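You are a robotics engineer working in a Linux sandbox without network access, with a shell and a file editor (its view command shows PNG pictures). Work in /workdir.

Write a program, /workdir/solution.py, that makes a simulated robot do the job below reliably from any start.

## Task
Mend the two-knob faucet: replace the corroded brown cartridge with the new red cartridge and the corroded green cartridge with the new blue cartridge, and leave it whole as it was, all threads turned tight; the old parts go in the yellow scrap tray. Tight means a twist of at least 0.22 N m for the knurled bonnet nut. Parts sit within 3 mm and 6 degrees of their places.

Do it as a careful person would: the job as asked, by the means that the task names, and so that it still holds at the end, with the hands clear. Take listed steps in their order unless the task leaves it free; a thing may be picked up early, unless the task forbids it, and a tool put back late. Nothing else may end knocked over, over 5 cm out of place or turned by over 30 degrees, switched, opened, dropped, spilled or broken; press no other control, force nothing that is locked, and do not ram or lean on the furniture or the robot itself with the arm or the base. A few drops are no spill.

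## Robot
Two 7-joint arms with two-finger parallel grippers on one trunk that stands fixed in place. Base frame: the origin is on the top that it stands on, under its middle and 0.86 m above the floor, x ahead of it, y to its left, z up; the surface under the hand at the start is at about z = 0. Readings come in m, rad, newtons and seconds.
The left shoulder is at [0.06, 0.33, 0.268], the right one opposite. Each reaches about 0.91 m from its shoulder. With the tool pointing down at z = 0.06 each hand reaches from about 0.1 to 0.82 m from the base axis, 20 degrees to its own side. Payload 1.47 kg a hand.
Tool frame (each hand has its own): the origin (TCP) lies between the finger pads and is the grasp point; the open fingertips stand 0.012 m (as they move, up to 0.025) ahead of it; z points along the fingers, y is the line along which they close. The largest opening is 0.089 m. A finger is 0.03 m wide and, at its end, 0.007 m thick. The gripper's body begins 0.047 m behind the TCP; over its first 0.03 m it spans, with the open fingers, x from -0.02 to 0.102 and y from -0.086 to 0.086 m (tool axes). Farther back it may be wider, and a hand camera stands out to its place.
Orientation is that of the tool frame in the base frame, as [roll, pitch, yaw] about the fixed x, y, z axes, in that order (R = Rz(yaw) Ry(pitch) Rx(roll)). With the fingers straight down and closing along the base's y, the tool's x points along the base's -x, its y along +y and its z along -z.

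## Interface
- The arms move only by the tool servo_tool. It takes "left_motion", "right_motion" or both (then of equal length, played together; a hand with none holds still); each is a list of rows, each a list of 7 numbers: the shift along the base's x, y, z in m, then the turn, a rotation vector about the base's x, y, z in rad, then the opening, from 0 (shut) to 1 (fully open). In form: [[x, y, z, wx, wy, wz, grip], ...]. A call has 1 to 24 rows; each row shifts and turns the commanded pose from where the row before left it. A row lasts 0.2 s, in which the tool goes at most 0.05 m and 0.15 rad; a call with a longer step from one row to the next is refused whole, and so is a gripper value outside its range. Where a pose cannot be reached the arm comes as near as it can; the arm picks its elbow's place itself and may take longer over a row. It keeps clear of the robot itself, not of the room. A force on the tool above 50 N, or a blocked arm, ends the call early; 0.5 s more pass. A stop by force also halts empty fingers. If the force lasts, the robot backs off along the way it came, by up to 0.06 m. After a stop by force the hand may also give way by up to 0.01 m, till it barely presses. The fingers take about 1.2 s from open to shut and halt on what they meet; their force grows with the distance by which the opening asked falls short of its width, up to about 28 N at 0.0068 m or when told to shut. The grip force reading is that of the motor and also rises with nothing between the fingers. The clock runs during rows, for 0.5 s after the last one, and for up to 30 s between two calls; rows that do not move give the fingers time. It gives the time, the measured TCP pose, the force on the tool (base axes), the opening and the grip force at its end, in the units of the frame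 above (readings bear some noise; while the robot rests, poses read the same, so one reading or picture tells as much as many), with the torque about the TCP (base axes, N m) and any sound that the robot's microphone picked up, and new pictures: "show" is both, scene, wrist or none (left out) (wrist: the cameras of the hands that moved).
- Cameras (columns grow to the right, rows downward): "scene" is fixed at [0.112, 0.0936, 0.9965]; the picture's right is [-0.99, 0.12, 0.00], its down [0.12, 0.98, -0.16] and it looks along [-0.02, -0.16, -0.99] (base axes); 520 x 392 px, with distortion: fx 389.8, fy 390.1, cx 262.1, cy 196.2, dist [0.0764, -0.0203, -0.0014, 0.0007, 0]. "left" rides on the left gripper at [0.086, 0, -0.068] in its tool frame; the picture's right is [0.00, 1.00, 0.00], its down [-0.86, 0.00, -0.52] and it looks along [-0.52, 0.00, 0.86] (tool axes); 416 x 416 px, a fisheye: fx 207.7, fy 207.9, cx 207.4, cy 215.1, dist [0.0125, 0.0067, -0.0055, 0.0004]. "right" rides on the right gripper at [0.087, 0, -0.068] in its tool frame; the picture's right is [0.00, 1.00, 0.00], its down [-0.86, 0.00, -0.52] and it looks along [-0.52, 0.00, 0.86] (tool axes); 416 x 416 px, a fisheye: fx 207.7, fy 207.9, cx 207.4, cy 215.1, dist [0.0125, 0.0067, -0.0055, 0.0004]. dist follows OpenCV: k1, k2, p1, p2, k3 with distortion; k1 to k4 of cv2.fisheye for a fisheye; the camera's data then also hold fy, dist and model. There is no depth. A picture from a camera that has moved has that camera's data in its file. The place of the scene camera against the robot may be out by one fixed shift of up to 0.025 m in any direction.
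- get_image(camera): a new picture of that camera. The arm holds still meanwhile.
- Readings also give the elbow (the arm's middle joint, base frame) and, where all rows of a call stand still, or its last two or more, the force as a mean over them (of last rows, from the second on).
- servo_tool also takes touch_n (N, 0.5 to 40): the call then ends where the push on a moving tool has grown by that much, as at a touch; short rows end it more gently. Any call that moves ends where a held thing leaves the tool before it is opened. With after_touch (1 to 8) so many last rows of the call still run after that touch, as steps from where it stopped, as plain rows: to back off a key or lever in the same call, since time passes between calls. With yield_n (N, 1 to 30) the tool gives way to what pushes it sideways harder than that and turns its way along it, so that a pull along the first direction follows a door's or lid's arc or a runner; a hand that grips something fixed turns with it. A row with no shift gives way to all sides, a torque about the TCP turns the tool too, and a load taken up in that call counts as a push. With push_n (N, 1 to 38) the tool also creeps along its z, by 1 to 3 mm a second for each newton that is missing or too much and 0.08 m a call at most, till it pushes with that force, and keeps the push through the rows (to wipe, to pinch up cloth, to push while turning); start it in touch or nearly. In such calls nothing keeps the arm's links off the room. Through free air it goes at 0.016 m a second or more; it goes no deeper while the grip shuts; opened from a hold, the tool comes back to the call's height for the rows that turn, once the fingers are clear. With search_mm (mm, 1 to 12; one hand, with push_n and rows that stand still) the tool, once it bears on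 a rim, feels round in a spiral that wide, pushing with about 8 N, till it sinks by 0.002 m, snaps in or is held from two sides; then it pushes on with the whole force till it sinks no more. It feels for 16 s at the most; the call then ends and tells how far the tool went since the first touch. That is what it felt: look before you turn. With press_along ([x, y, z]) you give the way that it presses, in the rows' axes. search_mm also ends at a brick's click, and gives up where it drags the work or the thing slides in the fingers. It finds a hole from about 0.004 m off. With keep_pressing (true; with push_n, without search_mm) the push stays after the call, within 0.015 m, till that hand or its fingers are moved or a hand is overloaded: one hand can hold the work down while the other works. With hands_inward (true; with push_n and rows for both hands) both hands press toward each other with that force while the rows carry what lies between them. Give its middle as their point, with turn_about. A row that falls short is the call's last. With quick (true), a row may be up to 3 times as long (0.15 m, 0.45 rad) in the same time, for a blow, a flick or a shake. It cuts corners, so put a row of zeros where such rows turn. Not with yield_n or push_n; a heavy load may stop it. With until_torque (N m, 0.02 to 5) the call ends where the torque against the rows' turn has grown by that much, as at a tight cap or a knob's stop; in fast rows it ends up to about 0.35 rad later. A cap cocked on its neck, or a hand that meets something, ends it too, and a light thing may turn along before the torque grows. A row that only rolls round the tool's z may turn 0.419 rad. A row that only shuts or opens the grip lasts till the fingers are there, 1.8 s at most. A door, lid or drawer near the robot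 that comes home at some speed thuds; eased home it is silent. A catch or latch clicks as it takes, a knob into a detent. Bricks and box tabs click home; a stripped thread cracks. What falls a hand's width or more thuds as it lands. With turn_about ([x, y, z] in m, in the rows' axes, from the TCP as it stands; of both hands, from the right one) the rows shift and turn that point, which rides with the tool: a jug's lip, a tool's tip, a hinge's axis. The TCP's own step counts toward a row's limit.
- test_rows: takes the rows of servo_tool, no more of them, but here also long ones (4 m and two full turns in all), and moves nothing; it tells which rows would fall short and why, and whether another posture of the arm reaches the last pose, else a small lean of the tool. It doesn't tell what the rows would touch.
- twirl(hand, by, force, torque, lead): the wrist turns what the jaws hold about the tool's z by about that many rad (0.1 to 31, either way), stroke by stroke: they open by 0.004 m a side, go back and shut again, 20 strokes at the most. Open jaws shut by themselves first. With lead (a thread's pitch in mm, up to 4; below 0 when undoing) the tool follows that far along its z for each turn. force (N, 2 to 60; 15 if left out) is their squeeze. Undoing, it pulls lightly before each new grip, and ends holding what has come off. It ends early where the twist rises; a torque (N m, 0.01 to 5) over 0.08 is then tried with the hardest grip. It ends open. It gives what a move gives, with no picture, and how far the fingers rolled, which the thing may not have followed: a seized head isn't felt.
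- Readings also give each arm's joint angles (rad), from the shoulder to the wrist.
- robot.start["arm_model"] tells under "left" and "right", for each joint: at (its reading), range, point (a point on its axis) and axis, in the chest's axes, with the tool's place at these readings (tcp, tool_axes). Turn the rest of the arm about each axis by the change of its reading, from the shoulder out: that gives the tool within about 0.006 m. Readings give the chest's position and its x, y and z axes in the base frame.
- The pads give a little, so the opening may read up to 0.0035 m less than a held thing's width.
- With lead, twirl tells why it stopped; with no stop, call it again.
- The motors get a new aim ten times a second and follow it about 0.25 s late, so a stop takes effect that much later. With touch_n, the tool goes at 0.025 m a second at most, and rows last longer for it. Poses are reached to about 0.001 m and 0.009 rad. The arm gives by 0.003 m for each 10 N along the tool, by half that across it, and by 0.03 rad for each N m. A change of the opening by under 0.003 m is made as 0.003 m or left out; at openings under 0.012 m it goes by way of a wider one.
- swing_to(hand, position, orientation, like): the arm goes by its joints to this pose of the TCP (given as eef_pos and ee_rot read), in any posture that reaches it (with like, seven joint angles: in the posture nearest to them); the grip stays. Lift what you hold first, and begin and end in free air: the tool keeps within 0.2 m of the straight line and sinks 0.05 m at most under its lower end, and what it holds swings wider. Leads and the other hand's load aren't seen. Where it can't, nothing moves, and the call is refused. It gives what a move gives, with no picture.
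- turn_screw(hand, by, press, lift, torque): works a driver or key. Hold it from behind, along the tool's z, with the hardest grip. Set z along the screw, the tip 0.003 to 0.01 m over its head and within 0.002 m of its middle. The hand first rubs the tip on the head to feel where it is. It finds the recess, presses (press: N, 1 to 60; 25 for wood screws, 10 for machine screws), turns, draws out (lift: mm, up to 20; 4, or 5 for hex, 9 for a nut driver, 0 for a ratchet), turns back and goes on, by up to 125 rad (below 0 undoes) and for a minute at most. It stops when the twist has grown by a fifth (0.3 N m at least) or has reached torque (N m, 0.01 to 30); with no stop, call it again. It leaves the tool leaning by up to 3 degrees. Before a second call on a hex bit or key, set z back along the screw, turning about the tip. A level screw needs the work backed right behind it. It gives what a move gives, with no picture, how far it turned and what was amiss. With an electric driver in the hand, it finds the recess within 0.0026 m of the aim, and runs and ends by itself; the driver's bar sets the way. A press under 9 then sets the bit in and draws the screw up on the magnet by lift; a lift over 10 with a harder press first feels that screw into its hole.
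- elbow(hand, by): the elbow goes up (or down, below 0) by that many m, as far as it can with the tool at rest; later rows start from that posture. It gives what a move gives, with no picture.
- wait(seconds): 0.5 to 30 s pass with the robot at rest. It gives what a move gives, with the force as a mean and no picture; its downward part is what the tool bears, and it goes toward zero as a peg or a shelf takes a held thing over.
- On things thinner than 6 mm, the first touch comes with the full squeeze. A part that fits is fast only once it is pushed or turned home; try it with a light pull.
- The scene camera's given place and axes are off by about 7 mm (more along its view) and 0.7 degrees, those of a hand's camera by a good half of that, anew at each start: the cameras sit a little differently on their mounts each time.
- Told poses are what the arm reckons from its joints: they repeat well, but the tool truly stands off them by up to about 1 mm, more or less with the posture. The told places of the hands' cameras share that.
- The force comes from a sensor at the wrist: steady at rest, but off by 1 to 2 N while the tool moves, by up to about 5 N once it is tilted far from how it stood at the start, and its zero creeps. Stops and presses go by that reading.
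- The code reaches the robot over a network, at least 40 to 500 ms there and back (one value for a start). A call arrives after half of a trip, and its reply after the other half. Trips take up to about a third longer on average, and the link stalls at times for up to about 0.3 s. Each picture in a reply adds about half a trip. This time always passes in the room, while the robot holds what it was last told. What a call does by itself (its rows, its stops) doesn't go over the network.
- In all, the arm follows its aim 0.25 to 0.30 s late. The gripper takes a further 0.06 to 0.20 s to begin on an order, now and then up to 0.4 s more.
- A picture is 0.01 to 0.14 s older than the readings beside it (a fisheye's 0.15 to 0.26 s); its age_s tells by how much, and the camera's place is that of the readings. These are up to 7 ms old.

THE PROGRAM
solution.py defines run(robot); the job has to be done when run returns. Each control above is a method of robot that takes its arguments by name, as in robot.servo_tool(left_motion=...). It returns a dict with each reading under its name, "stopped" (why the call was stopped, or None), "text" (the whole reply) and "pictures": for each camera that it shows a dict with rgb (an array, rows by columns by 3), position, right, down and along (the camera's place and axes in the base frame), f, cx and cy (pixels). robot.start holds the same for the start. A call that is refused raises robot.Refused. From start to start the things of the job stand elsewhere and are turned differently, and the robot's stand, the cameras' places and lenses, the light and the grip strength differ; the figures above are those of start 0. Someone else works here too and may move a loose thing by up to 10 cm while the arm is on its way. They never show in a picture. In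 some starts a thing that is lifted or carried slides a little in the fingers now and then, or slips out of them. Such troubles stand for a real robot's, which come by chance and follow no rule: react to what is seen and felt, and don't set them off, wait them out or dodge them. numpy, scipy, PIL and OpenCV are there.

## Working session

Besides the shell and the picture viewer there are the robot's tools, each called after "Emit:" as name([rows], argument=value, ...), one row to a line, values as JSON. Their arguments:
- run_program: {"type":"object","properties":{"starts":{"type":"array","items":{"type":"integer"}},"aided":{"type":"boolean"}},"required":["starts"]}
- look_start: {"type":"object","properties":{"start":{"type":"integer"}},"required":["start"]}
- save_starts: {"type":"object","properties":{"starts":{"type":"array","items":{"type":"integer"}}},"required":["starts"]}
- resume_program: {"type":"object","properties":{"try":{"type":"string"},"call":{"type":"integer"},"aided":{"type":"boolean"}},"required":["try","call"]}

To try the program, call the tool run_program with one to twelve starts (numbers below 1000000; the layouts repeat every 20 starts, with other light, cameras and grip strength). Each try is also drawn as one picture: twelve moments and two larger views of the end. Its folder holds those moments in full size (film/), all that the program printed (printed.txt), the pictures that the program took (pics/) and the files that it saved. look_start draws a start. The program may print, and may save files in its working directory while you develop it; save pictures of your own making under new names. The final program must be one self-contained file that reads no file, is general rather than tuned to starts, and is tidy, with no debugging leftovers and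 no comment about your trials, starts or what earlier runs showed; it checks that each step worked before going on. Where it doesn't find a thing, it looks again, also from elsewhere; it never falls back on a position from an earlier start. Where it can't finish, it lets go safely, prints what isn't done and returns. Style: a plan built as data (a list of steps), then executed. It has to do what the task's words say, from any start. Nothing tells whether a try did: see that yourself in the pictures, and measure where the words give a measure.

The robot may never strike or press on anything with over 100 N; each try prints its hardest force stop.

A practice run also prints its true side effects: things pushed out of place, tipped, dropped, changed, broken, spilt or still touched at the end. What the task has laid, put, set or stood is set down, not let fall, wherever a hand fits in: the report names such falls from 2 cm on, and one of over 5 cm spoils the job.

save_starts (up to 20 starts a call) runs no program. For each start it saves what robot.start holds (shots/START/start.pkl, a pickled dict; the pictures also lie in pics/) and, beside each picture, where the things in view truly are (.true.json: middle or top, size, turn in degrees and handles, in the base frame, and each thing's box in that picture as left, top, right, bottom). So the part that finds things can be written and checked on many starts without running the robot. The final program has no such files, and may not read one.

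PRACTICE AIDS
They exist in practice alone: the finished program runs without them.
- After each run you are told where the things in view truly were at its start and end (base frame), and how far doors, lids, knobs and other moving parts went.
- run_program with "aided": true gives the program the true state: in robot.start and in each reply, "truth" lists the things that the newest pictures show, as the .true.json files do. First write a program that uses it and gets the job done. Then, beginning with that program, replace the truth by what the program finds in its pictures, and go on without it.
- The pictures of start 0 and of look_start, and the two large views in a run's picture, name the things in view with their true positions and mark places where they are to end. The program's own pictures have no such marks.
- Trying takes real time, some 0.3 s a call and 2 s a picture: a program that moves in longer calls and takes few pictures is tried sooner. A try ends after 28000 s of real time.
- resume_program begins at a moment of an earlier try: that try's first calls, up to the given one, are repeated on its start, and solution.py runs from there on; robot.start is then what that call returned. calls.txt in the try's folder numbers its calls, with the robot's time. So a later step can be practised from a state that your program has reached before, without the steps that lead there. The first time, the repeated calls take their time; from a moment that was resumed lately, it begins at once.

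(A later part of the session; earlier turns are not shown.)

```bash
cd /workdir && cat src/4_motion.py src/5_find.py
```

```text
# ---------------------------------------------------------------- moving among the things

Option = namedtuple("Option", "arm pose cost", defaults=[0.0])


def forearm_grazes(arm, posture, relief):
    """Whether the arm between elbow and wrist comes down among the things."""
    forearm = np.linspace(*arm.chain.forward(posture)[1][[3, 5]], 10)
    return np.any(forearm[:, 2] < np.minimum(relief.under(forearm, 0.07), TALLEST) + 0.07)


def can_swing(arm, first, last, relief):
    """Whether the joints' direct way between two postures keeps over the things and clear of them."""
    body, way = arm.body(), np.linspace(first, last, 50)
    places = [arm.chain.forward(joints)[0](body) for joints in way]
    floor = min(TALLEST, places[0][:, 2].min() - 0.005)
    for joints, points in zip(way, places):
        margin = min(0.02, *(0.002 + 0.2 * np.abs(points - end).max() for end in (places[0], places[-1])))
        if points[:, 2].min() < floor or relief.room(points, margin) < margin / 2 or forearm_grazes(arm, joints, relief):
            return False
    return True


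def swing_way(arm, goal, relief):
    """Postures through which an arm can swing to a pose, directly or by way of places before the robot; or None."""
    first, last = arm.joints, arm.chain.posture(goal)
    for shares in ((), (0.5,), (0.2,), (0.8,), (0.1, 0.6), (0.4, 0.9)) if last is not None else ():
        way = [first]
        for share in shares:
            _, y, z = arm.pos + share * (goal.pos - arm.pos)
            way.append(arm.chain.posture(Pose(vec(0.28, y, max(z, 0.22)), DOWN)))
            if way[-1] is not None:
                way[-1][6] = first[6] + share * (last[6] - first[6])
        if all(later is not None and can_swing(arm, earlier, later, relief) for earlier, later in zip(way, [*way[1:], last])):
            return [*way[1:], last]
    return None


class Bench:
    """Knows where the things are, and moves the hands so that they keep clear of them."""

    def __init__(self, robot):
        self.robot, self.readings = robot, dict(robot.start)
        self.arms = [Arm(robot, self.readings, side) for side in ("right", "left")]
        self.faucet, self.keep_out, self.bumps = None, [], []
        parts = [Part("cover", cover(), 0, "seat"), Part("tray", tray())]
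        for (colour, side), old in zip(SIDES.items(), ("brown", "green")):
            parts += [Part(f"{colour} knob", knob(colour), side, "seat"), Part(f"{colour} nut", nut(), side, "seat"),
                      Part(f"{old} cartridge", cartridge(old, True), side, "seat"),
                      Part(f"{colour} cartridge", cartridge(colour, False), side)]
        self.parts = {part.name: part for part in parts}

    def seat(self, part):
        """The pose of a part when it is fitted."""
        return self.faucet @ upright((0, part.side * VALVE, part.kind.seat))

    def set_faucet(self, pose):
        """Note where the faucet stands; what is fitted to it goes along."""
        self.faucet = pose
        for part in self.parts.values():
            if part.place == "seat":
                part.pose = self.seat(part)

    def set_room(self, pose):
        """Note where the faucet stands at first, and with it the room that is left to its neighbours."""
        self.set_faucet(pose)
        self.keep_out = list(map(pose, KEEP_OUT))

    def solids(self, but=()):
        """The shapes of the faucet and of the parts whose places are known."""
        return [*map(self.faucet, FIXTURE), *(part.pose(solid) for part in self.parts.values() for solid in part.kind.solids
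                                              if part.place in ("seat", "bench") and part not in but)]

    def cover_room(self):
        """The shapes of the cover as it sits on the faucet."""
        cover = self.parts["cover"]
        return list(map(self.seat(cover), cover.kind.solids))

    def relief(self, but=(), also=()):
        return Relief([*TRUNK, *also, *(self.keep_out + self.solids(but) if self.faucet else UNSEEN)])

    def other(self, arm):
        return self.arms[arm is self.arms[0]]

    def strain(self, arm, pose, hand, relief):
        """How awkward a pose is; infinite where the arm cannot take it or would touch something."""
        points = pose(hand)
        elbow_room = np.linalg.norm((points - self.other(arm).chain.points[0])[:, :2], axis=1).min()
        if elbow_room < 0.11 or relief.room(points, 0.0025) < 0.001:
            return math.inf
        posture = arm.chain.posture(pose)
        if posture is None or arm.chain.margin(posture) < 0.1 or forearm_grazes(arm, posture, relief):
            return math.inf
        cramped = sum(relief.room(points, margin) < 0.001 for margin in (0.005, 0.01, 0.015))
        stretched = max(0.0, apart(pose.pos, arm.chain.points[0]) - 0.45)
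        tucked = max(0.0, 0.21 - elbow_room, 0.17 - apart(pose((0, 0, -0.25)), (0, 0)))
        doubts = 2 * (elbow_room < 0.16) + sum(apart(pose.pos, end) < 0.1 for end in arm.dead_ends)
        return (4 * max(0.0, 0.5 - arm.chain.margin(posture)) + 0.5 * cramped + 10 * stretched + 50 * tucked
                + 5 * doubts)

    def route(self, arm, corners, goal, roll, relief):
        """Poses that lead by way of the corners to the goal, over everything; a load stays as low as it can."""
        body, floor = arm.body(), 0.0 if arm.load else TALLEST
        start, spin = arm.aim, rotvec(goal.rot @ turn(UP, -roll) @ arm.aim.rot.T)
        sweep = np.linalg.norm(spin + roll * start.rot[:, 2])
        stops = [(start.pos, 0), *zip(corners, (0, 1)), (goal.pos, 1)]
        samples = [(start.pos, 0)]
        for (here, begun), (there, ended) in zip(stops, stops[1:]):
            count = 3 * max(1, math.ceil(apart(here, there) / 0.04), math.ceil((ended - begun) * sweep / 0.135))
            samples += [(here + (there - here) * k / count, begun + (ended - begun) * k / count)
                        for k in range(1, count + 1)]
        poses = [Pose(pos, spun(share * spin) @ start.rot @ turn(UP, share * roll)) for pos, share in samples]
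        ends = [min(apart(pose.pos, end.pos) + 0.1 * angle_between(pose.rot, end.rot) for end in (start, goal))
                for pose in poses]
        need = np.array([pose.pos[2] + max(0.0, 0.012 - relief.room(pose(body), min(0.0125, 0.002 + 0.2 * way)),
                                           floor - pose(body)[:, 2].min()) for pose, way in zip(poses, ends)])
        if need.max() > 0.6:
            return None
        need = np.array([need[max(0, k - 2):k + 3].max() for k in range(0, len(poses), 3)])
        need = np.minimum(np.maximum.accumulate(need), np.maximum.accumulate(need[::-1])[::-1])
        return [Pose(at_height(pose.pos, z), pose.rot) for pose, z in zip(poses[::3], need)] + [goal]

    def glide(self, arm, goal, then, relief):
        """Go to a pose in straight lines, if the arm can follow them."""
        self.raise_elbow(arm)
        roll = -arm.sign * (arm.chain.posture(goal)[6] - arm.joints[6])
        out = [vec(max(pos[0], 0.26), *pos[1:]) for pos in (arm.aim.pos, goal.pos)]
        for corners in ([], out, [out[0], out[0]], [out[1], out[1]]):
            poses = self.route(arm, corners, goal, roll, relief)
            if poses and arm.can_pass([*poses[:-1][::max(2, math.ceil(len(poses) / 18))], goal, *then]):
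                self.follow(arm, poses)
                return True
        return False

    def swing(self, arm, goal, then, relief):
        """Rise over the things, go by the joints to the plain posture over a pose, and come down to it, if there is room."""
        body = arm.body()
        for height in (0.14, 0.17, 0.21):
            start, end = (pose.raised(max(0.0, height - pose(body)[:, 2].min())) for pose in (arm.aim, goal))
            if start.pos[2] > arm.aim.pos[2] + 0.005 and arm.can_pass([start]):
                self.follow(arm, [start])
            way = swing_way(arm, end, relief)
            if way:
                with suppress(self.robot.Refused):
                    for posture in way:
                        self.check_move(arm, arm.swing(posture), arm.chain.forward(posture)[0])
                    if arm.can_pass([goal, *then]):
                        self.follow(arm, [goal])
                        return True
        return False

    def travel(self, arm, goal, then=()):
        """Go to a pose from which the poses in then are in reach; False where there is no way.

        Straight lines keep a load low, but the arm's posture drifts on them; a swing sets it right again.
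        """
        other = self.other(arm)
        relief = self.relief(also=[other.pose(other.body())])
        ways = (self.glide, self.swing) if arm.load else (self.swing, self.glide)
        return arm.chain.posture(goal) is not None and any(way(arm, goal, then, relief) for way in ways)

    def follow(self, arm, poses):
        """Go through these poses; come down among the things by feel, as one of them may have been moved."""
        body = arm.body()
        split = next((k for k, (last, pose) in enumerate(zip([arm.aim, *poses], poses))
                      if pose.pos[2] < last.pos[2] - 0.001 and pose(body)[:, 2].min() < TALLEST - 0.001), len(poses))
        for stretch, options in ((poses[:split], {}), (poses[split:], {"touch_n": 8})):
            if stretch:
                self.check_move(arm, arm.path(stretch, **options), stretch[-1])

    def check_move(self, arm, reply, goal):
        """Make sure that a hand has got to a pose, and its load with it."""
        self.check_load(arm)
        if reply["stopped"]:
            raise self.bump(arm, f"the {arm.side} hand was stopped on its way")
        if np.linalg.norm(arm.pos - goal.pos) > 0.01 or angle_between(arm.rot, goal.rot) > 0.06:
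            arm.dead_ends.append(goal.pos)
            raise Trouble(f"the {arm.side} hand did not get through")

    def bump(self, arm, text):
        """Note where a hand has met something; give the trouble to raise."""
        self.bumps.append(arm.pos)
        return Bump(text)

    def check_load(self, arm):
        """Make sure that the hand still holds its part."""
        part = arm.load
        if part and arm.gap < arm.load_gap - 0.004:
            if part.kind.name == "cartridge" and arm.gap > 0.005:
                arm.load_pose, arm.load_gap = arm.load_pose @ upright((0, 0, -0.016)), arm.gap
                raise Trouble(f"the {part.name} slid down to a thinner part")
            part.pose, part.place, arm.load = arm.pose @ arm.load_pose, None, None
            if apart(part.pose.pos, self.seat(part).pos) < 0.006:
                part.pose, part.place = self.seat(part), "seat"
            raise Trouble(f"the {part.name} slipped out of the fingers")

    def raise_elbow(self, arm):
        """Bring a sunken elbow back up."""
        posture = arm.chain.posture(arm.pose)
        if posture is not None:
            sunk = arm.chain.forward(posture)[1][3, 2] - arm.readings[arm.side + "_elbow"][2]
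            if sunk > 0.06:
                with suppress(self.robot.Refused):
                    arm.call("elbow", hand=arm.side, by=float(sunk))

    def reach(self, options, hover=0.0, gap=None, but=()):
        """Bring a hand over the least awkward of these poses, the other hand out of its way; give that option."""
        relief, hands = self.relief(but), {arm: hand_points(arm.gap if gap is None else gap) for arm in self.arms}
        queue = [(option.cost + 0.15 * angle_between(option.pose.rot, option.arm.aim.rot) + 0.6 * option.arm.resting,
                  index, False) for index, option in enumerate(options)]
        heapq.heapify(queue)
        while queue and queue[0][0] < math.inf:
            cost, index, weighed = heapq.heappop(queue)
            option = options[index]
            if not weighed:
                cost += self.strain(option.arm, option.pose, hands[option.arm], relief)
                heapq.heappush(queue, (cost, index, True))
                continue
            self.rest(self.other(option.arm))
            if gap is not None and not option.arm.load:
                option.arm.prepare_jaws(gap)
            if self.travel(option.arm, option.pose.raised(hover), [option.pose]):
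                return option
        raise NoWay("no hand finds a way there")

    def rest(self, arm):
        """Take a hand out to its side."""
        if not arm.resting and not any(self.travel(arm, Pose(vec(0.26, arm.sign * 0.57, 0.3), down(arm.sign * yaw)))
                                       for yaw in (1.4, 2.2, -2.6)):
            raise Trouble(f"the {arm.side} hand finds no way out to its side")
        arm.resting = True

    def look(self, pos, yaw=0.0, arms=None):
        """A view from a hand at about this place, turned by about this yaw."""
        busy = [arm for arm in self.arms if arm.load]
        shifts = ((0, 0, 0), (0, 0, 0.06), (0.08, 0, 0.06), (-0.08, 0, 0.12))
        options = [Option(arm, Pose(pos + shift, down(yaw + off)), abs(off) + 12 * np.linalg.norm(shift))
                   for arm in busy or arms or self.arms for shift in shifts for off in around(8)]
        return self.unlabelled(self.reach(options).arm.view())

    def unlabelled(self, view):
        """The view, with the board's paper label not taken for chrome."""
        if self.faucet:
            view.blank("chrome", self.faucet(LABEL))
        return view


# ---------------------------------------------------------------- finding the things

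def pair_poses(view, left, right):
    """The poses on the table that put two marks, which differ only in y, on blobs of their colours."""
    (x, y, z), spacing = left.points.mean(0), left.points[:, 1].mean() - right.points[:, 1].mean()
    return [upright(at_height(a, 0), math.atan2(b[0] - a[0], a[1] - b[1])) @ upright((-x, -y, 0))
            for a in (view.on_level(pixel, z) for pixel, _ in view.blobs(left.colour))
            for b in (view.on_level(pixel, z) for pixel, _ in view.blobs(right.colour))
            if abs(apart(a, b) - spacing) < 0.008]


def support(views, marks, pose):
    """How well the three best views bear out the marks at a pose."""
    return sum(sorted([0, 0, 0] + [view.quality(marks, pose) for view in views])[-3:]) / 3


def best_first(rated, least):
    """The poses whose ratings are over the least, best first."""
    return [pose for rating, pose in sorted(rated, key=lambda item: -item[0]) if rating > least]


def likelihood(pose):
    """How much to trust a stance: upright more than on a side or on its head, and those more than leaning."""
    return 1.0 if pose.tilt < 0.15 else 0.95 if abs(math.sin(2 * pose.tilt)) < 0.1 else 0.8


def lean(tilt, heading):
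    """The axes of a round part whose top leans towards a heading."""
    return turn(UP, heading) @ turn(LEFT, tilt)


class Finder(Bench):
    """Finds the things in the pictures of the hands' cameras."""

    def landmarks(self):
        """Groups of marks that show where the faucet stands, as it is put together now, in its own axes."""
        if self.parts["cover"].place != "seat":
            return PLATE_DOTS
        groups = []
        for colour, side in SIDES.items():
            if self.parts[f"{colour} knob"].place == "seat":
                groups.append([Mark(disc(CAP, 0.122, 0, side * VALVE), colour, 1)])
            elif self.parts[f"{colour} cartridge"].place == "seat":
                groups.append([Mark(drum(0.0074, 0.089, 0.0925, 0, side * VALVE), colour, 1),
                               Mark(drum(0.0038, 0.0925, 0.1115, 0, side * VALVE), colour, 0)])
        return groups

    def sightings(self, view):
        """The landmarks that a view shows near their expected places: where each belongs, and where it is seen."""
        found = []
        for marks in self.landmarks():
            pose = fit([view], marks, self.faucet)
            if view.quality(marks, pose) > 0.35:
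                found.append((marks[0].points.mean(0), pose(marks[0].points.mean(0))))
        return found

    def faucet_in(self, views):
        """The faucet's pose where two of these views agree on it, or None."""
        if len(self.landmarks()) < 2:
            return None
        left, right = (marks[0] for marks in self.landmarks())
        found = [(view, fit([view], [left, right], pose, turns=[UP]))
                 for view in views for pose in pair_poses(view, left, right)]
        agreed = [(min(one.quality([left, right], pose), two.quality([left, right], twin)), pose)
                  for one, pose in found for two, twin in found if apart(one.origin, two.origin) > 0.1
                  and apart(pose.pos, twin.pos) < 0.025 and angle_between(pose.rot, twin.rot) < 0.15]
        quality, pose = max(agreed, key=lambda item: item[0], default=(0, None))
        return pose if quality > 0.25 else None

    def calibrate(self, arm, views):
        """Work out how a hand's camera sits and how it tints, and where the faucet is; give the corrected views."""
        seen = [(view, belongs, view.project(point)) for view in views for belongs, point in self.sightings(view)]
        if len(seen) < 8:
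            raise Trouble("the knobs' caps are not seen well enough")

        def faucet(x):
            return self.faucet @ upright((x[6], x[7], 0), x[8])

        def misses(x):
            pixels = [View(view.picture, view.tool, x[:6]).project(faucet(x)(belongs)) - pixel
                      for view, belongs, pixel in seen]
            return np.concatenate([*pixels, 0.3 * x[:3] / 0.003, 0.3 * x[3:6] / 0.005])

        x = least_squares(misses, np.zeros(9), loss="soft_l1", f_scale=0.5, x_scale=0.003).x
        self.set_room(faucet(x))
        wood = self.faucet(block((-0.07, -0.045), (-0.24, 0.14), (BOARD_TOP, BOARD_TOP)))
        r, g, b = np.vstack([view.sample(view.picture["rgb"], wood) for view in views]).T + 1.0
        arm.camera_error, arm.camera_gains = x[:6], vec(BOARD_TINT[0] / np.median(r / g), 1, BOARD_TINT[1] / np.median(b / g))
        return [self.unlabelled(View(view.picture, view.tool, arm.camera_error, arm.camera_gains)) for view in views]

    def sight_faucet(self):
        """Measure anew where the faucet stands, as the board may have shifted."""
        for height in (0.19, 0.24, 0.3, 0.19):
            views = [self.look(self.faucet((0.02, side * 0.06, height))) for side in (1, -1)]
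            seen = [sighting for view in views for sighting in self.sightings(view)]
            if len(seen) >= 2:
                belongs, found = (np.array(points) for points in zip(*seen))
                found = self.faucet.inverse()(found)
                spread = belongs[:, 1] - belongs[:, 1].mean()
                change = upright((0, 0, 0), -(spread @ found[:, 0]) / (spread @ spread + 1e-4))
                return self.set_faucet(self.faucet @ upright(at_height((found - change(belongs)).mean(0), 0)) @ change)
            self.set_faucet(self.faucet_in(views) or self.faucet)
        raise Trouble("the faucet is not seen")

    def levels_at(self, point):
        """The heights of the surfaces on which something at about this place may rest."""
        heights = Relief(list(map(self.faucet, FIXTURE))).under(point + disc(0.015, 0))
        levels = {round(float(z), 3) for z in heights} | ({BOARD_TOP} if heights.any() else set())
        return levels | ({self.parts["tray"].pose.pos[2] + TRAY_FLOOR} if self.in_tray(point) else set())

    def in_tray(self, point):
        tray = self.parts["tray"]
        return tray.place and np.all(np.abs(tray.pose.inverse()(point)[:2]) < tray.points.max(0)[:2])

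    def clues(self, part, key, views):
        """Points at which several views show a blob of the colour of one of a part's marks, and about its size."""
        size = np.ptp(key.points, axis=0).max()
        taken = [other.pose(mark.points.mean(0)) for other in self.parts.values() for mark in other.kind.marks
                 if other is not part and other.place and mark.colour == key.colour and mark.weight == key.weight]
        blocking = Relief(self.solids(but=[part, self.parts["tray"]]))
        heights, clues = np.arange(0.004, 0.13, 0.004), []
        for view in views:
            for pixel, area in view.blobs(key.colour):
                line = view.on_level(pixel, heights)
                share = area / (size * view.focal[0] / np.linalg.norm(line[4] - view.origin)) ** 2
                if 0.1 < share < 2.0:
                    votes = sum(np.maximum(other.sample(other.shade(key.colour), line), 0) for other in views)
                    point = line[votes >= 0.85 * votes.max()].mean(0)
                    x, y, _ = self.faucet.inverse()(point)
                    if (x < 0.15 and abs(y) < 0.57 and not blocking.hides(point, view.origin)
                            and all(apart(point, spot) > 0.014 for spot in taken)):
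                        clues.append(point)
        found = []
        while clues and len(found) < 6:
            near = np.linalg.norm(np.array(clues)[:, None] - np.array(clues), axis=2) < 0.6 * size
            group = near[near.sum(1).argmax()]
            if group.sum() < 2:
                break
            found.append(np.median(np.array(clues)[group], axis=0))
            clues = [clue for clue, used in zip(clues, group) if not used]
        return found

    def stances(self, part, key, views, point, level):
        """The ways in which a part may rest on a level, with a mark of it in the line of sight of a point."""
        marks, middle = part.kind.marks, key.points.mean(0)
        pixel = views[0].project(point)
        if part.kind.name == "tray":
            rough = [upright(at_height(point, level), yaw / 2) for yaw in around(6)]
            pose = max(rough, key=lambda pose: score(views, marks, pose))
            yield fit(views, marks, fit(views, marks, pose, 4 * np.eye(3)[:2], [3 * UP]), turns=[UP])
            return
        for tilt in (0, 0.9, math.pi / 2, math.pi)[:4 if part.kind.name == "knob" else 3]:
            headed = 0 < tilt < math.pi
            headings = around(12) if headed else [part.pose.yaw if part.pose else 0.0]
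            rough = [Pose(views[0].on_level(pixel, level - ((part.points - middle) @ rot[2]).min()) - rot @ middle, rot)
                     for rot in (lean(tilt, heading) for heading in headings)]
            pose = max(rough, key=lambda pose: score(views, marks, pose))
            if tilt == 0.9:
                pose = fit(views, marks, pose, np.eye(3), [UP, pose.rot[:, 1]])
                pose = pose.raised(level - pose(part.points)[:, 2].min())
            if abs(pose.tilt - tilt) < 0.5:
                yield fit(views, marks, pose, turns=[UP] if headed else [])

    def cover_poses(self, cover, views):
        """Poses of the cover, upright or tipped towards its spout, whose outlines the views bear out; best first."""
        edges, outlines, rated = Edges(views, cover.pose.pos), cover_outlines(), []
        stances = [Pose(0.0275 * math.sin(tilt) * UP, lean(-tilt, yaw)) for yaw in around(48) for tilt in (0, 0.36, 0.72)]
        for pose in edges.search(np.vstack(outlines), stances, 20):
            shown = [edges.agreement(pose(outline), edges.sharp) for outline in outlines]
            if pose.tilt < 0.15:
                top = pose(0.045 * UP)
                level = min(self.levels_at(top), key=lambda level: abs(top[2] - 0.045 - level))
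                pose = upright(at_height(top, level), pose.yaw)
            if pose.tilt < 0.9:
                rated.append((np.mean(shown) + min(shown), pose))
        return best_first(rated, 0.55)

    def poses_for(self, part, views):
        """Poses of a part that the views suggest."""
        marks, poses = part.kind.marks, []
        blocking = Relief(self.solids(but=[part, self.parts["tray"]]))
        for key in marks[:2 if part.kind.name == "knob" else 1]:
            for point in self.clues(part, key, views):
                near = [view for view in views if view.shows(point) and view.has(key.colour, point, 0.008)
                        and not blocking.hides(point, view.origin)]
                near = sorted(near, key=lambda view: np.linalg.norm(view.origin - point))[:5]
                if len(near) >= 2:
                    stances = [pose for level in self.levels_at(point) for pose in self.stances(part, key, near, point, level)]
                    poses.append(max(stances, key=lambda pose: likelihood(pose) * support(near, marks, pose)))
        return poses

    def rating(self, part, views, pose):
        """How well the views bear out a pose; less so if it is far from the last one, or if they always did."""
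        far = max(0.0, apart(pose.pos, part.pose.pos) - 0.12) if part.pose else 0.0
        cover = Relief(self.cover_room())
        earlier = [view for view in part.views_without if not cover.hides(pose.pos, view.origin, 0.02)]
        return support(views, part.kind.marks, pose) - support(earlier, part.kind.marks, pose) - 0.5 * far

    def ranked(self, part, views):
        """The poses of a part that the views bear out, best first."""
        if part.kind.name == "cover":
            return self.cover_poses(part, views)
        return best_first([(self.rating(part, views, pose), pose) for pose in self.poses_for(part, views)], 0.16)

    def views_from(self, places, arms=None):
        """Views from those of these places and yaws that a hand can reach."""
        views = []
        for pos, yaw in places:
            with suppress(Trouble):
                views.append(self.look(pos, yaw, arms))
        return views

    def sweep(self, side, yaw=0.0):
        """Places and yaws from which one half of the bench is seen."""
        return [(self.faucet((x, side * y, 0.27)), side * yaw)
                for x, y in ((0.09, 0.32), (-0.06, 0.32), (-0.06, 0.11), (0.09, 0.11))]

    def guesses(self, part):
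        """Where a part may be: where it was last, then wherever sweeps over the bench suggest."""
        if part.pose and part.misses < 2:
            yield part.pose
        for yaw in (0.0, 1.6):
            yield from self.ranked(part, self.views_from(self.sweep(1, yaw) + self.sweep(-1, yaw)[::-1]))[:3]

    def locate(self, part):
        """Look for a loose part, and measure its pose from close by."""
        part.place = None
        for guess in self.guesses(part):
            for _ in range(3):
                middle = guess(part.kind.marks[0].points.mean(0))
                over = vec(max(middle[0], 0.19), middle[1], 0.17 + 0.07 * (part.kind.name in ("cover", "tray")))
                views = self.views_from([(over, yaw) for yaw in (-1.6, 0, 1.6)])
                poses = self.ranked(part, views)
                pose = poses[0] if poses else fit(views, part.kind.marks, guess)
                if not poses and self.rating(part, views, pose) < 0.2:
                    break
                guess, moved = pose, apart(pose.pos, guess.pos)
                if moved < 0.04:
                    part.pose, part.place = guess, "bench"
                    return
        raise Trouble(f"the {part.name} is not found")

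    def look_round(self):
        """After a bump, measure anew the loose parts that may have got there."""
        for part in self.parts.values():
            if part.place == "bench" and apart(part.pose.pos, self.bumps[-1]) < 0.2:
                with suppress(Trouble):
                    self.locate(part)

    def confirm(self, arm, part):
        """Check in a fresh view that a part is where it is thought to be, and refine its pose."""
        view, marks = self.unlabelled(arm.view()), part.kind.marks
        turns = [UP] if part.kind.name in ("cover", "tray") or part.lies else []
        pose = fit([view], marks, part.pose, turns=turns)
        if view.quality(marks, pose) < 0.15 or apart(pose.pos, part.pose.pos) > 0.012:
            return False
        part.pose = pose
        return True

    def find_faucet(self):
        """Find the faucet, from the first pictures or else from more views; give each hand's views."""
        views = {arm: [View(self.robot.start["pictures"][arm.side], arm.rot)] for arm in self.arms}
        for arm in self.arms:
            arm.move(Pose(vec(min(arm.pos[0], 0.3), arm.pos[1], max(arm.pos[2], 0.3)), arm.rot))
        right = self.arms[0]
        for x, y in ((0.33, -0.06), (0.33, 0.1), (0.26, -0.2), (0.26, 0), (0.26, 0.2), (0.38, 0), (0.33, -0.3), (0.33, 0.3)):
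            pose = self.faucet_in(sum(views.values(), []))
            if pose:
                self.set_room(pose)
                return views
            views[right] += self.views_from([(vec(x, y, 0.33), 0.0)], [right])
        raise Trouble("the faucet is not found")

    def survey(self):
        """Find the faucet, get to know both cameras, and find the tray and the new cartridges."""
        own, views = self.find_faucet(), []
        for arm in self.arms[::-1]:
            near = [(self.faucet((0, -arm.sign * y * VALVE, z)), -arm.sign * quarters * math.pi / 2)
                    for y, z, quarters in ((0, 0.3, 1), (-1, 0.19, 1), (0, 0.3, -1), (1, 0.19, -1), (1, 0.19, 0),
                                           (-1, 0.19, 0), (0, 0.3, 0))]
            views += self.calibrate(arm, own[arm] + self.views_from(self.sweep(arm.sign) + near, [arm]))
        for part in self.parts.values():
            if part.place == "seat":
                part.views_without = views
            elif part.place is None:
                part.pose = next(iter(self.ranked(part, views)), None)
                self.locate(part)
```

```bash
cd /workdir && cat src/6_handle.py
```

```text
# ---------------------------------------------------------------- taking up and putting down

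HOVER = 0.045           # how high a hand waits over a grip
SLACK = 0.003           # the fingertips may meet the surface this much before the part that they set down

# Grips across a round part that lies: the hand's slant towards the part's top, its roll, and a cost.
# The steeply slanted ones can stand it up at once; the others can only lay it down somewhere handier.
SIDE_GRIPS = [(slant, roll, 1.2 - slant if slant > least else 8) for roll, least in ((math.pi, 0.42), (0, 0.92))
              for slant in np.arange(-0.95, 1.2, 0.1)]
TURNING_GRIPS = (0.55, math.pi), (1.05, 0)      # these suit a part both when it lies and when it stands


def side_grip(part, slant, roll):
    """The tool's pose in the axes of a lying part, with the fingertips just clear of the surface."""
    rot = turn(LEFT, slant - math.pi / 2) @ down(roll)
    tips = vec(part.radius - 0.0025 - 0.015 * abs(math.sin(slant)), 0, 0.0045 + 0.015 * math.cos(slant))
    return Pose(tips - 0.025 * rot[:, 2], rot)


def top_grip(part, yaw):
    return Pose(part.kind.grip, down(yaw))


def slanted_grip(part, yaw, slant):
    """A grip from above on a standing part, with the hand leaning about the line along which it closes."""
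    rot = turn(UP, yaw) @ turn(LEFT, slant) @ DOWN
    tips = part.kind.grip - 0.0215 * UP + math.copysign(0.006, slant) * rot[:, 0]
    return Pose(tips - 0.025 * rot[:, 2], rot)


def release_gap(arm):
    """The opening at which a hand lets go of its part."""
    return max(arm.load.kind.opening, arm.load_gap + 0.01)


class Handler(Finder):
    """Takes parts up and puts them down."""

    def grips(self, part, hands=None):
        """The ways to take a part as it stands or lies; hands holds a cost for each hand.

        Close to its own base an arm can only reach with a slanted hand, which is a last resort for a standing part.
        """
        if part.kind.name == "cover":
            grips = [(part.pose @ Pose(part.kind.grip, turn(LEFT, slant) @ down(yaw)), 8 * bool(slant and not part.lies))
                     for slant in ((0, 0.35, 0.7, -0.35) if part.place == "bench" else (0,)) for yaw in (0, math.pi)]
        elif part.pose.tilt > 2.4:
            grips = [(upright(part.pose(part.height * UP), yaw) @ side_grip(part, *grip), 0)
                     for yaw in around(12) for grip in TURNING_GRIPS]
        elif part.lies:
            axes = Pose(part.pose.pos, lean(part.pose.tilt, part.heading))
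            grips = [(axes @ side_grip(part, slant, roll), cost) for slant, roll, cost in SIDE_GRIPS]
        else:
            grips = [(part.pose @ top_grip(part, yaw), 4 * (part.kind.name == "knob") * abs(math.cos(yaw)))
                     for yaw in around(24)]
            grips += [(part.pose @ slanted_grip(part, yaw, slant), 8)
                      for yaw in around(16) for slant in (0.55, -0.55) if part.place == "bench"]
        return [Option(arm, pose, cost + (hands[arm] if hands else 0) + 4 * (arm is part.balked))
                for arm in self.arms for pose, cost in grips]

    def edge_grips(self, part):
        """Ways to take a round part that is up against something: if it lies by its ends, and a little off centre."""
        if abs(part.pose.tilt - math.pi / 2) < 0.25:
            tips = part.pose(part.height / 2 * UP) - (part.radius - 0.003) * UP
            poses = [Pose(tips + tip_reach(part.height) * UP, down(part.heading + side * math.pi / 2)) for side in (1, -1)]
        else:
            poses = [part.pose @ top_grip(part, yaw) for yaw in around(12) if part.kind.name == "cartridge" and not part.lies]
        return [Option(arm, pose @ upright(shift * AHEAD), 200 * abs(shift))
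                for arm in self.arms for pose in poses for shift in (0, 0.009, -0.009)]

    def hands_for(self, part, places, but):
        """For each hand, how awkward it would be to stand a part at the handiest of these places."""
        relief, hand = self.relief(but), hand_points(part.kind.opening)
        return {arm: min(20, *(cost + self.strain(arm, pose @ top_grip(part, yaw), hand, relief)
                               for pose, cost in places for yaw in around(4))) for arm in self.arms}

    def lower_around(self, arm, part, pose):
        """Lower the open fingers to a pose round a part."""
        arm.move(Pose(at_height(pose.pos, min(arm.aim.pos[2], pose.pos[2] + HOVER)), pose.rot))
        arm.trim()
        if arm.move(pose, touch_n=5)["stopped"]:
            if arm.pos[2] > pose.pos[2] + 0.004:
                raise self.bump(arm, f"the fingers met something on their way round the {part.name}")
            arm.rise(0.0015)
        else:
            arm.trim()

    def shut_on(self, arm, part, width=None):
        """Shut the jaws, and check that the part is between them."""
        arm.jaws(0)
        excess = arm.gap - (width or part.kind.width)
        if abs(excess) > 0.0065:
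            if excess < 0:
                part.place = None
            raise Trouble(f"the jaws did not close on the {part.name}")

    def hold(self, arm, part):
        """Note that a part now rides with the hand, midway between the jaws."""
        pose = arm.pose.inverse() @ part.pose
        across = pose(part.points)[:, 1]
        arm.load, arm.load_gap = part, arm.gap
        arm.load_pose = Pose(pose.pos - (across.min() + across.max()) / 2 * LEFT, pose.rot)
        part.place, part.misses = "hand", 0

    def lift(self, arm, by, **options):
        arm.rise(by, **options)
        self.check_load(arm)

    def holder_of(self, part):
        return next((arm for arm in self.arms if arm.load is part), None)

    def approach(self, part, hands):
        """Bring a hand over a loose part, with narrower jaws or another grip where it is hemmed in.

        Give the option taken, and the width that the jaws will meet.
        """
        width = max(part.kind.width, 0.0205 * part.lies)
        ways = [(self.grips(part, hands), width, part.kind.opening),
                (self.grips(part, hands), width, (part.kind.opening + width) / 2),
                (self.edge_grips(part), *((part.height, part.height + 0.014) if part.lies else (width, width + 0.012)))]
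        for options, width, opening in ways[::-1] if part.misses > 2 else ways:
            with suppress(NoWay):
                return self.reach(options, HOVER, opening, but=[part]), width
        raise NoWay(f"no hand gets at the {part.name}")

    def take_up(self, part, hands=None):
        """Take a loose part up, wherever it has got to; give the hand that holds it.

        Glare can hide a part from the hand that hovers over it, so it is enough that it is found again in its place.
        """
        doubted = None
        for _ in range(4):
            if part.place is None:
                self.locate(part)
            (arm, pose, _), width = self.approach(part, hands)
            grip, part.place = part.pose.inverse() @ pose, None
            if self.confirm(arm, part) or (doubted and apart(doubted.pos, part.pose.pos) < 0.008):
                part.misses += 1
                self.lower_around(arm, part, part.pose @ grip)
                self.shut_on(arm, part, width)
                self.hold(arm, part)
                self.lift(arm, 0.02, step=0.01)
                return arm
            doubted = part.pose
        raise Trouble(f"the {part.name} is not where it was seen")

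    def pick(self, part, hands=None):
        """Take a loose part up; where no hand gets at it, first put its neighbours somewhere else."""
        with suppress(NoWay):
            return self.take_up(part, hands)
        loose = [other for other in self.parts.values() if other is not part and other.place == "bench"
                 and other.kind.name != "tray" and not self.in_tray(other.pose.pos)]
        for other in sorted(loose, key=lambda other: apart(other.pose.pos, part.pose.pos)):
            if apart(other.pose.pos, part.pose.pos) < 0.15:
                with suppress(NoWay):
                    self.take_up(other)
                self.park(other, away_from=[part.pose.pos])
                with suppress(NoWay):
                    return self.take_up(part, hands)
        raise NoWay(f"no hand gets at the {part.name}")

    def fetch(self, part, hands):
        """Take a standing part up from above."""
        arm = self.pick(part, hands)
        if arm.load_pose.tilt < math.pi - 0.15:
            raise Trouble(f"the {part.name} is not held from above")
        return arm

    def spots(self, part, away_from):
        """Poses at which a part could stand free on the board or the table, with their costs, best first."""
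        relief = Relief(TRUNK + self.keep_out + self.solids(but=[part]) + self.cover_room())
        clearance = cv2.distanceTransform((relief.grids[0] < 0.02).astype(np.uint8), cv2.DIST_L2, 5) * relief.CELL
        is_cover = part.kind.name == "cover"
        base = block((-0.036, 0.036), (-0.086, 0.086), (0, 0)) if is_cover else disc(part.radius + 0.012, 0)
        grid = self.faucet(block((-0.2, 0.08), (-0.44, 0.28), (0, 0), pitch=0.01))
        spots = []
        for yaw in around(4) if is_cover else (0,):
            rot = self.faucet.rot @ turn(UP, yaw)
            ground = relief.under(grid[:, None] + base @ rot.T)
            cells = relief.cells(grid[:, None] + part.points @ rot.T)
            for pos, heights, room in zip(grid, ground, clearance[cells[..., 1], cells[..., 0]].min(1)):
                if np.ptp(heights) == 0 and room > 0.012:
                    cost = (40 * max(0, 0.06 - room) + 20 * max(0, 0.23 - pos[0]) + 0.3 * abs(yaw)
                            + 3 * apart(pos, self.seat(part).pos) + (heights[0] == 0 and not is_cover)
                            + sum(40 * max(0, 0.26 - apart(pos, arm.chain.points[0])) for arm in self.arms)
                            + sum(3 for point in away_from if apart(pos, point) < 0.12)
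                            + sum(3 for point in self.bumps if apart(pos, point) < 0.06))
                    spots.append((Pose(at_height(pos, heights[0]), rot), cost))
        chosen = []
        for pose, cost in sorted(spots, key=lambda spot: spot[1]):
            if len(chosen) < 30 and all(apart(pose.pos, other.pos) > 0.035 or pose.rot is not other.rot
                                        for other, _ in chosen):
                chosen.append((pose, cost))
        return chosen

    def lying_places(self, arm, spots):
        """Poses in which the held part could lie at these spots so that it is easy to stand up, with their costs."""
        part, fingers = arm.load, arm.load_pose.rot[2]
        relief, hand = self.relief(), hand_points(part.kind.opening)
        hand_on_top = upright((0, 0, 0), -math.atan2(fingers[1], fingers[0]))
        label = Relief([self.faucet(LABEL)])
        for spot, cost in spots:
            for heading in around(8):
                pose = Pose(spot.pos, lean(math.pi / 2, heading)) @ upright((-part.radius, 0, -0.0135))
                if relief.room(pose(part.points) + 0.001 * UP, 0.01) > 0:
                    later = min(self.strain(next_arm, pose @ side_grip(part, *grip), hand, relief)
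                                for next_arm in self.arms for grip in TURNING_GRIPS)
                    yield pose @ hand_on_top, 20 + cost + min(later, 20) + 3 * bool(label.under(spot.pos, 0.02))

    def carry(self, arm, places, hover, but=()):
        """Bring the held part over the handiest of these poses; give the tool's pose for it."""
        options = [Option(arm, pose.raised(SLACK) @ arm.load_pose.inverse(), cost) for pose, cost in places]
        try:
            return self.reach(options, hover - SLACK, release_gap(arm), but).pose.raised(-SLACK)
        except NoWay:
            arm.load.balked = arm
            raise

    def set_down(self, arm, pose):
        """Lower the held part till it stands, and let go of it."""
        part = arm.load
        touched = arm.path([pose.raised(0.02), pose.raised(-0.03)], touch_n=2.5)["stopped"]
        self.check_load(arm)
        if not touched or arm.pos[2] > pose.pos[2] + 0.014:
            raise self.bump(arm, f"the {part.name} did not come down on the surface")
        part.pose = Pose(at_height(arm.pos, pose.pos[2]), pose.rot) @ arm.load_pose
        self.let_go(arm, "bench")

    def let_go(self, arm, place):
        """Open the jaws and rise clear of the part."""
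        arm.jaws(release_gap(arm))
        arm.load.place, arm.load = place, None
        arm.rise(HOVER, step=0.02)

    def park(self, part, away_from=()):
        """Stand a part that is in a hand at a free spot, or find one that has got lost."""
        if part.place == "hand":
            arm, spots = self.holder_of(part), self.spots(part, away_from)
            if part.kind.name == "cover":
                places = spots
            else:
                places = [(spot @ upright((0, 0, 0), yaw), cost) for spot, cost in spots for yaw in around(12)]
                places += self.lying_places(arm, spots) if part.lies else []
            try:
                pose = self.carry(arm, places, 0.025)
            except NoWay:
                if not part.lies:
                    raise
                pose = self.carry(arm, [(part.pose, 0)], 0.025)
            self.set_down(arm, pose)
            if not self.confirm(arm, part):
                part.place = None
        if part.place is None:
            self.locate(part)

    def stand_up(self, part):
        """Get a loose part to stand on its foot, where a hand can take it from above."""
        self.park(part)
        tried = []
        while part.lies or min(self.hands_for(part, [(part.pose, 0)], but=[part]).values()) > 4:
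            if len(tried) == 6:
                raise Trouble(f"the {part.name} does not get to stand within reach")
            tried.append(part.pose.pos)
            self.pick(part)
            self.park(part, away_from=tried[1:])

    def back_off(self):
        """After trouble, bring both hands up into free air; one that holds nothing loose opens first."""
        for arm in self.arms:
            with suppress(Trouble):
                self.check_load(arm)
            if arm.pos[2] < 0.17:
                if not arm.load and arm.asked_gap == 0 and arm.gap > 0.005:
                    arm.jaws(min(FULL_GAP, arm.gap + 0.012))
                if arm.load and apart(arm.pos, self.faucet.pos) < 0.07:
                    arm.slide(0.03, 20)
                arm.move(Pose(at_height(arm.pos, 0.18), arm.aim.rot), step=0.02)
            if not arm.load:
                arm.prepare_jaws(FULL_GAP)
```

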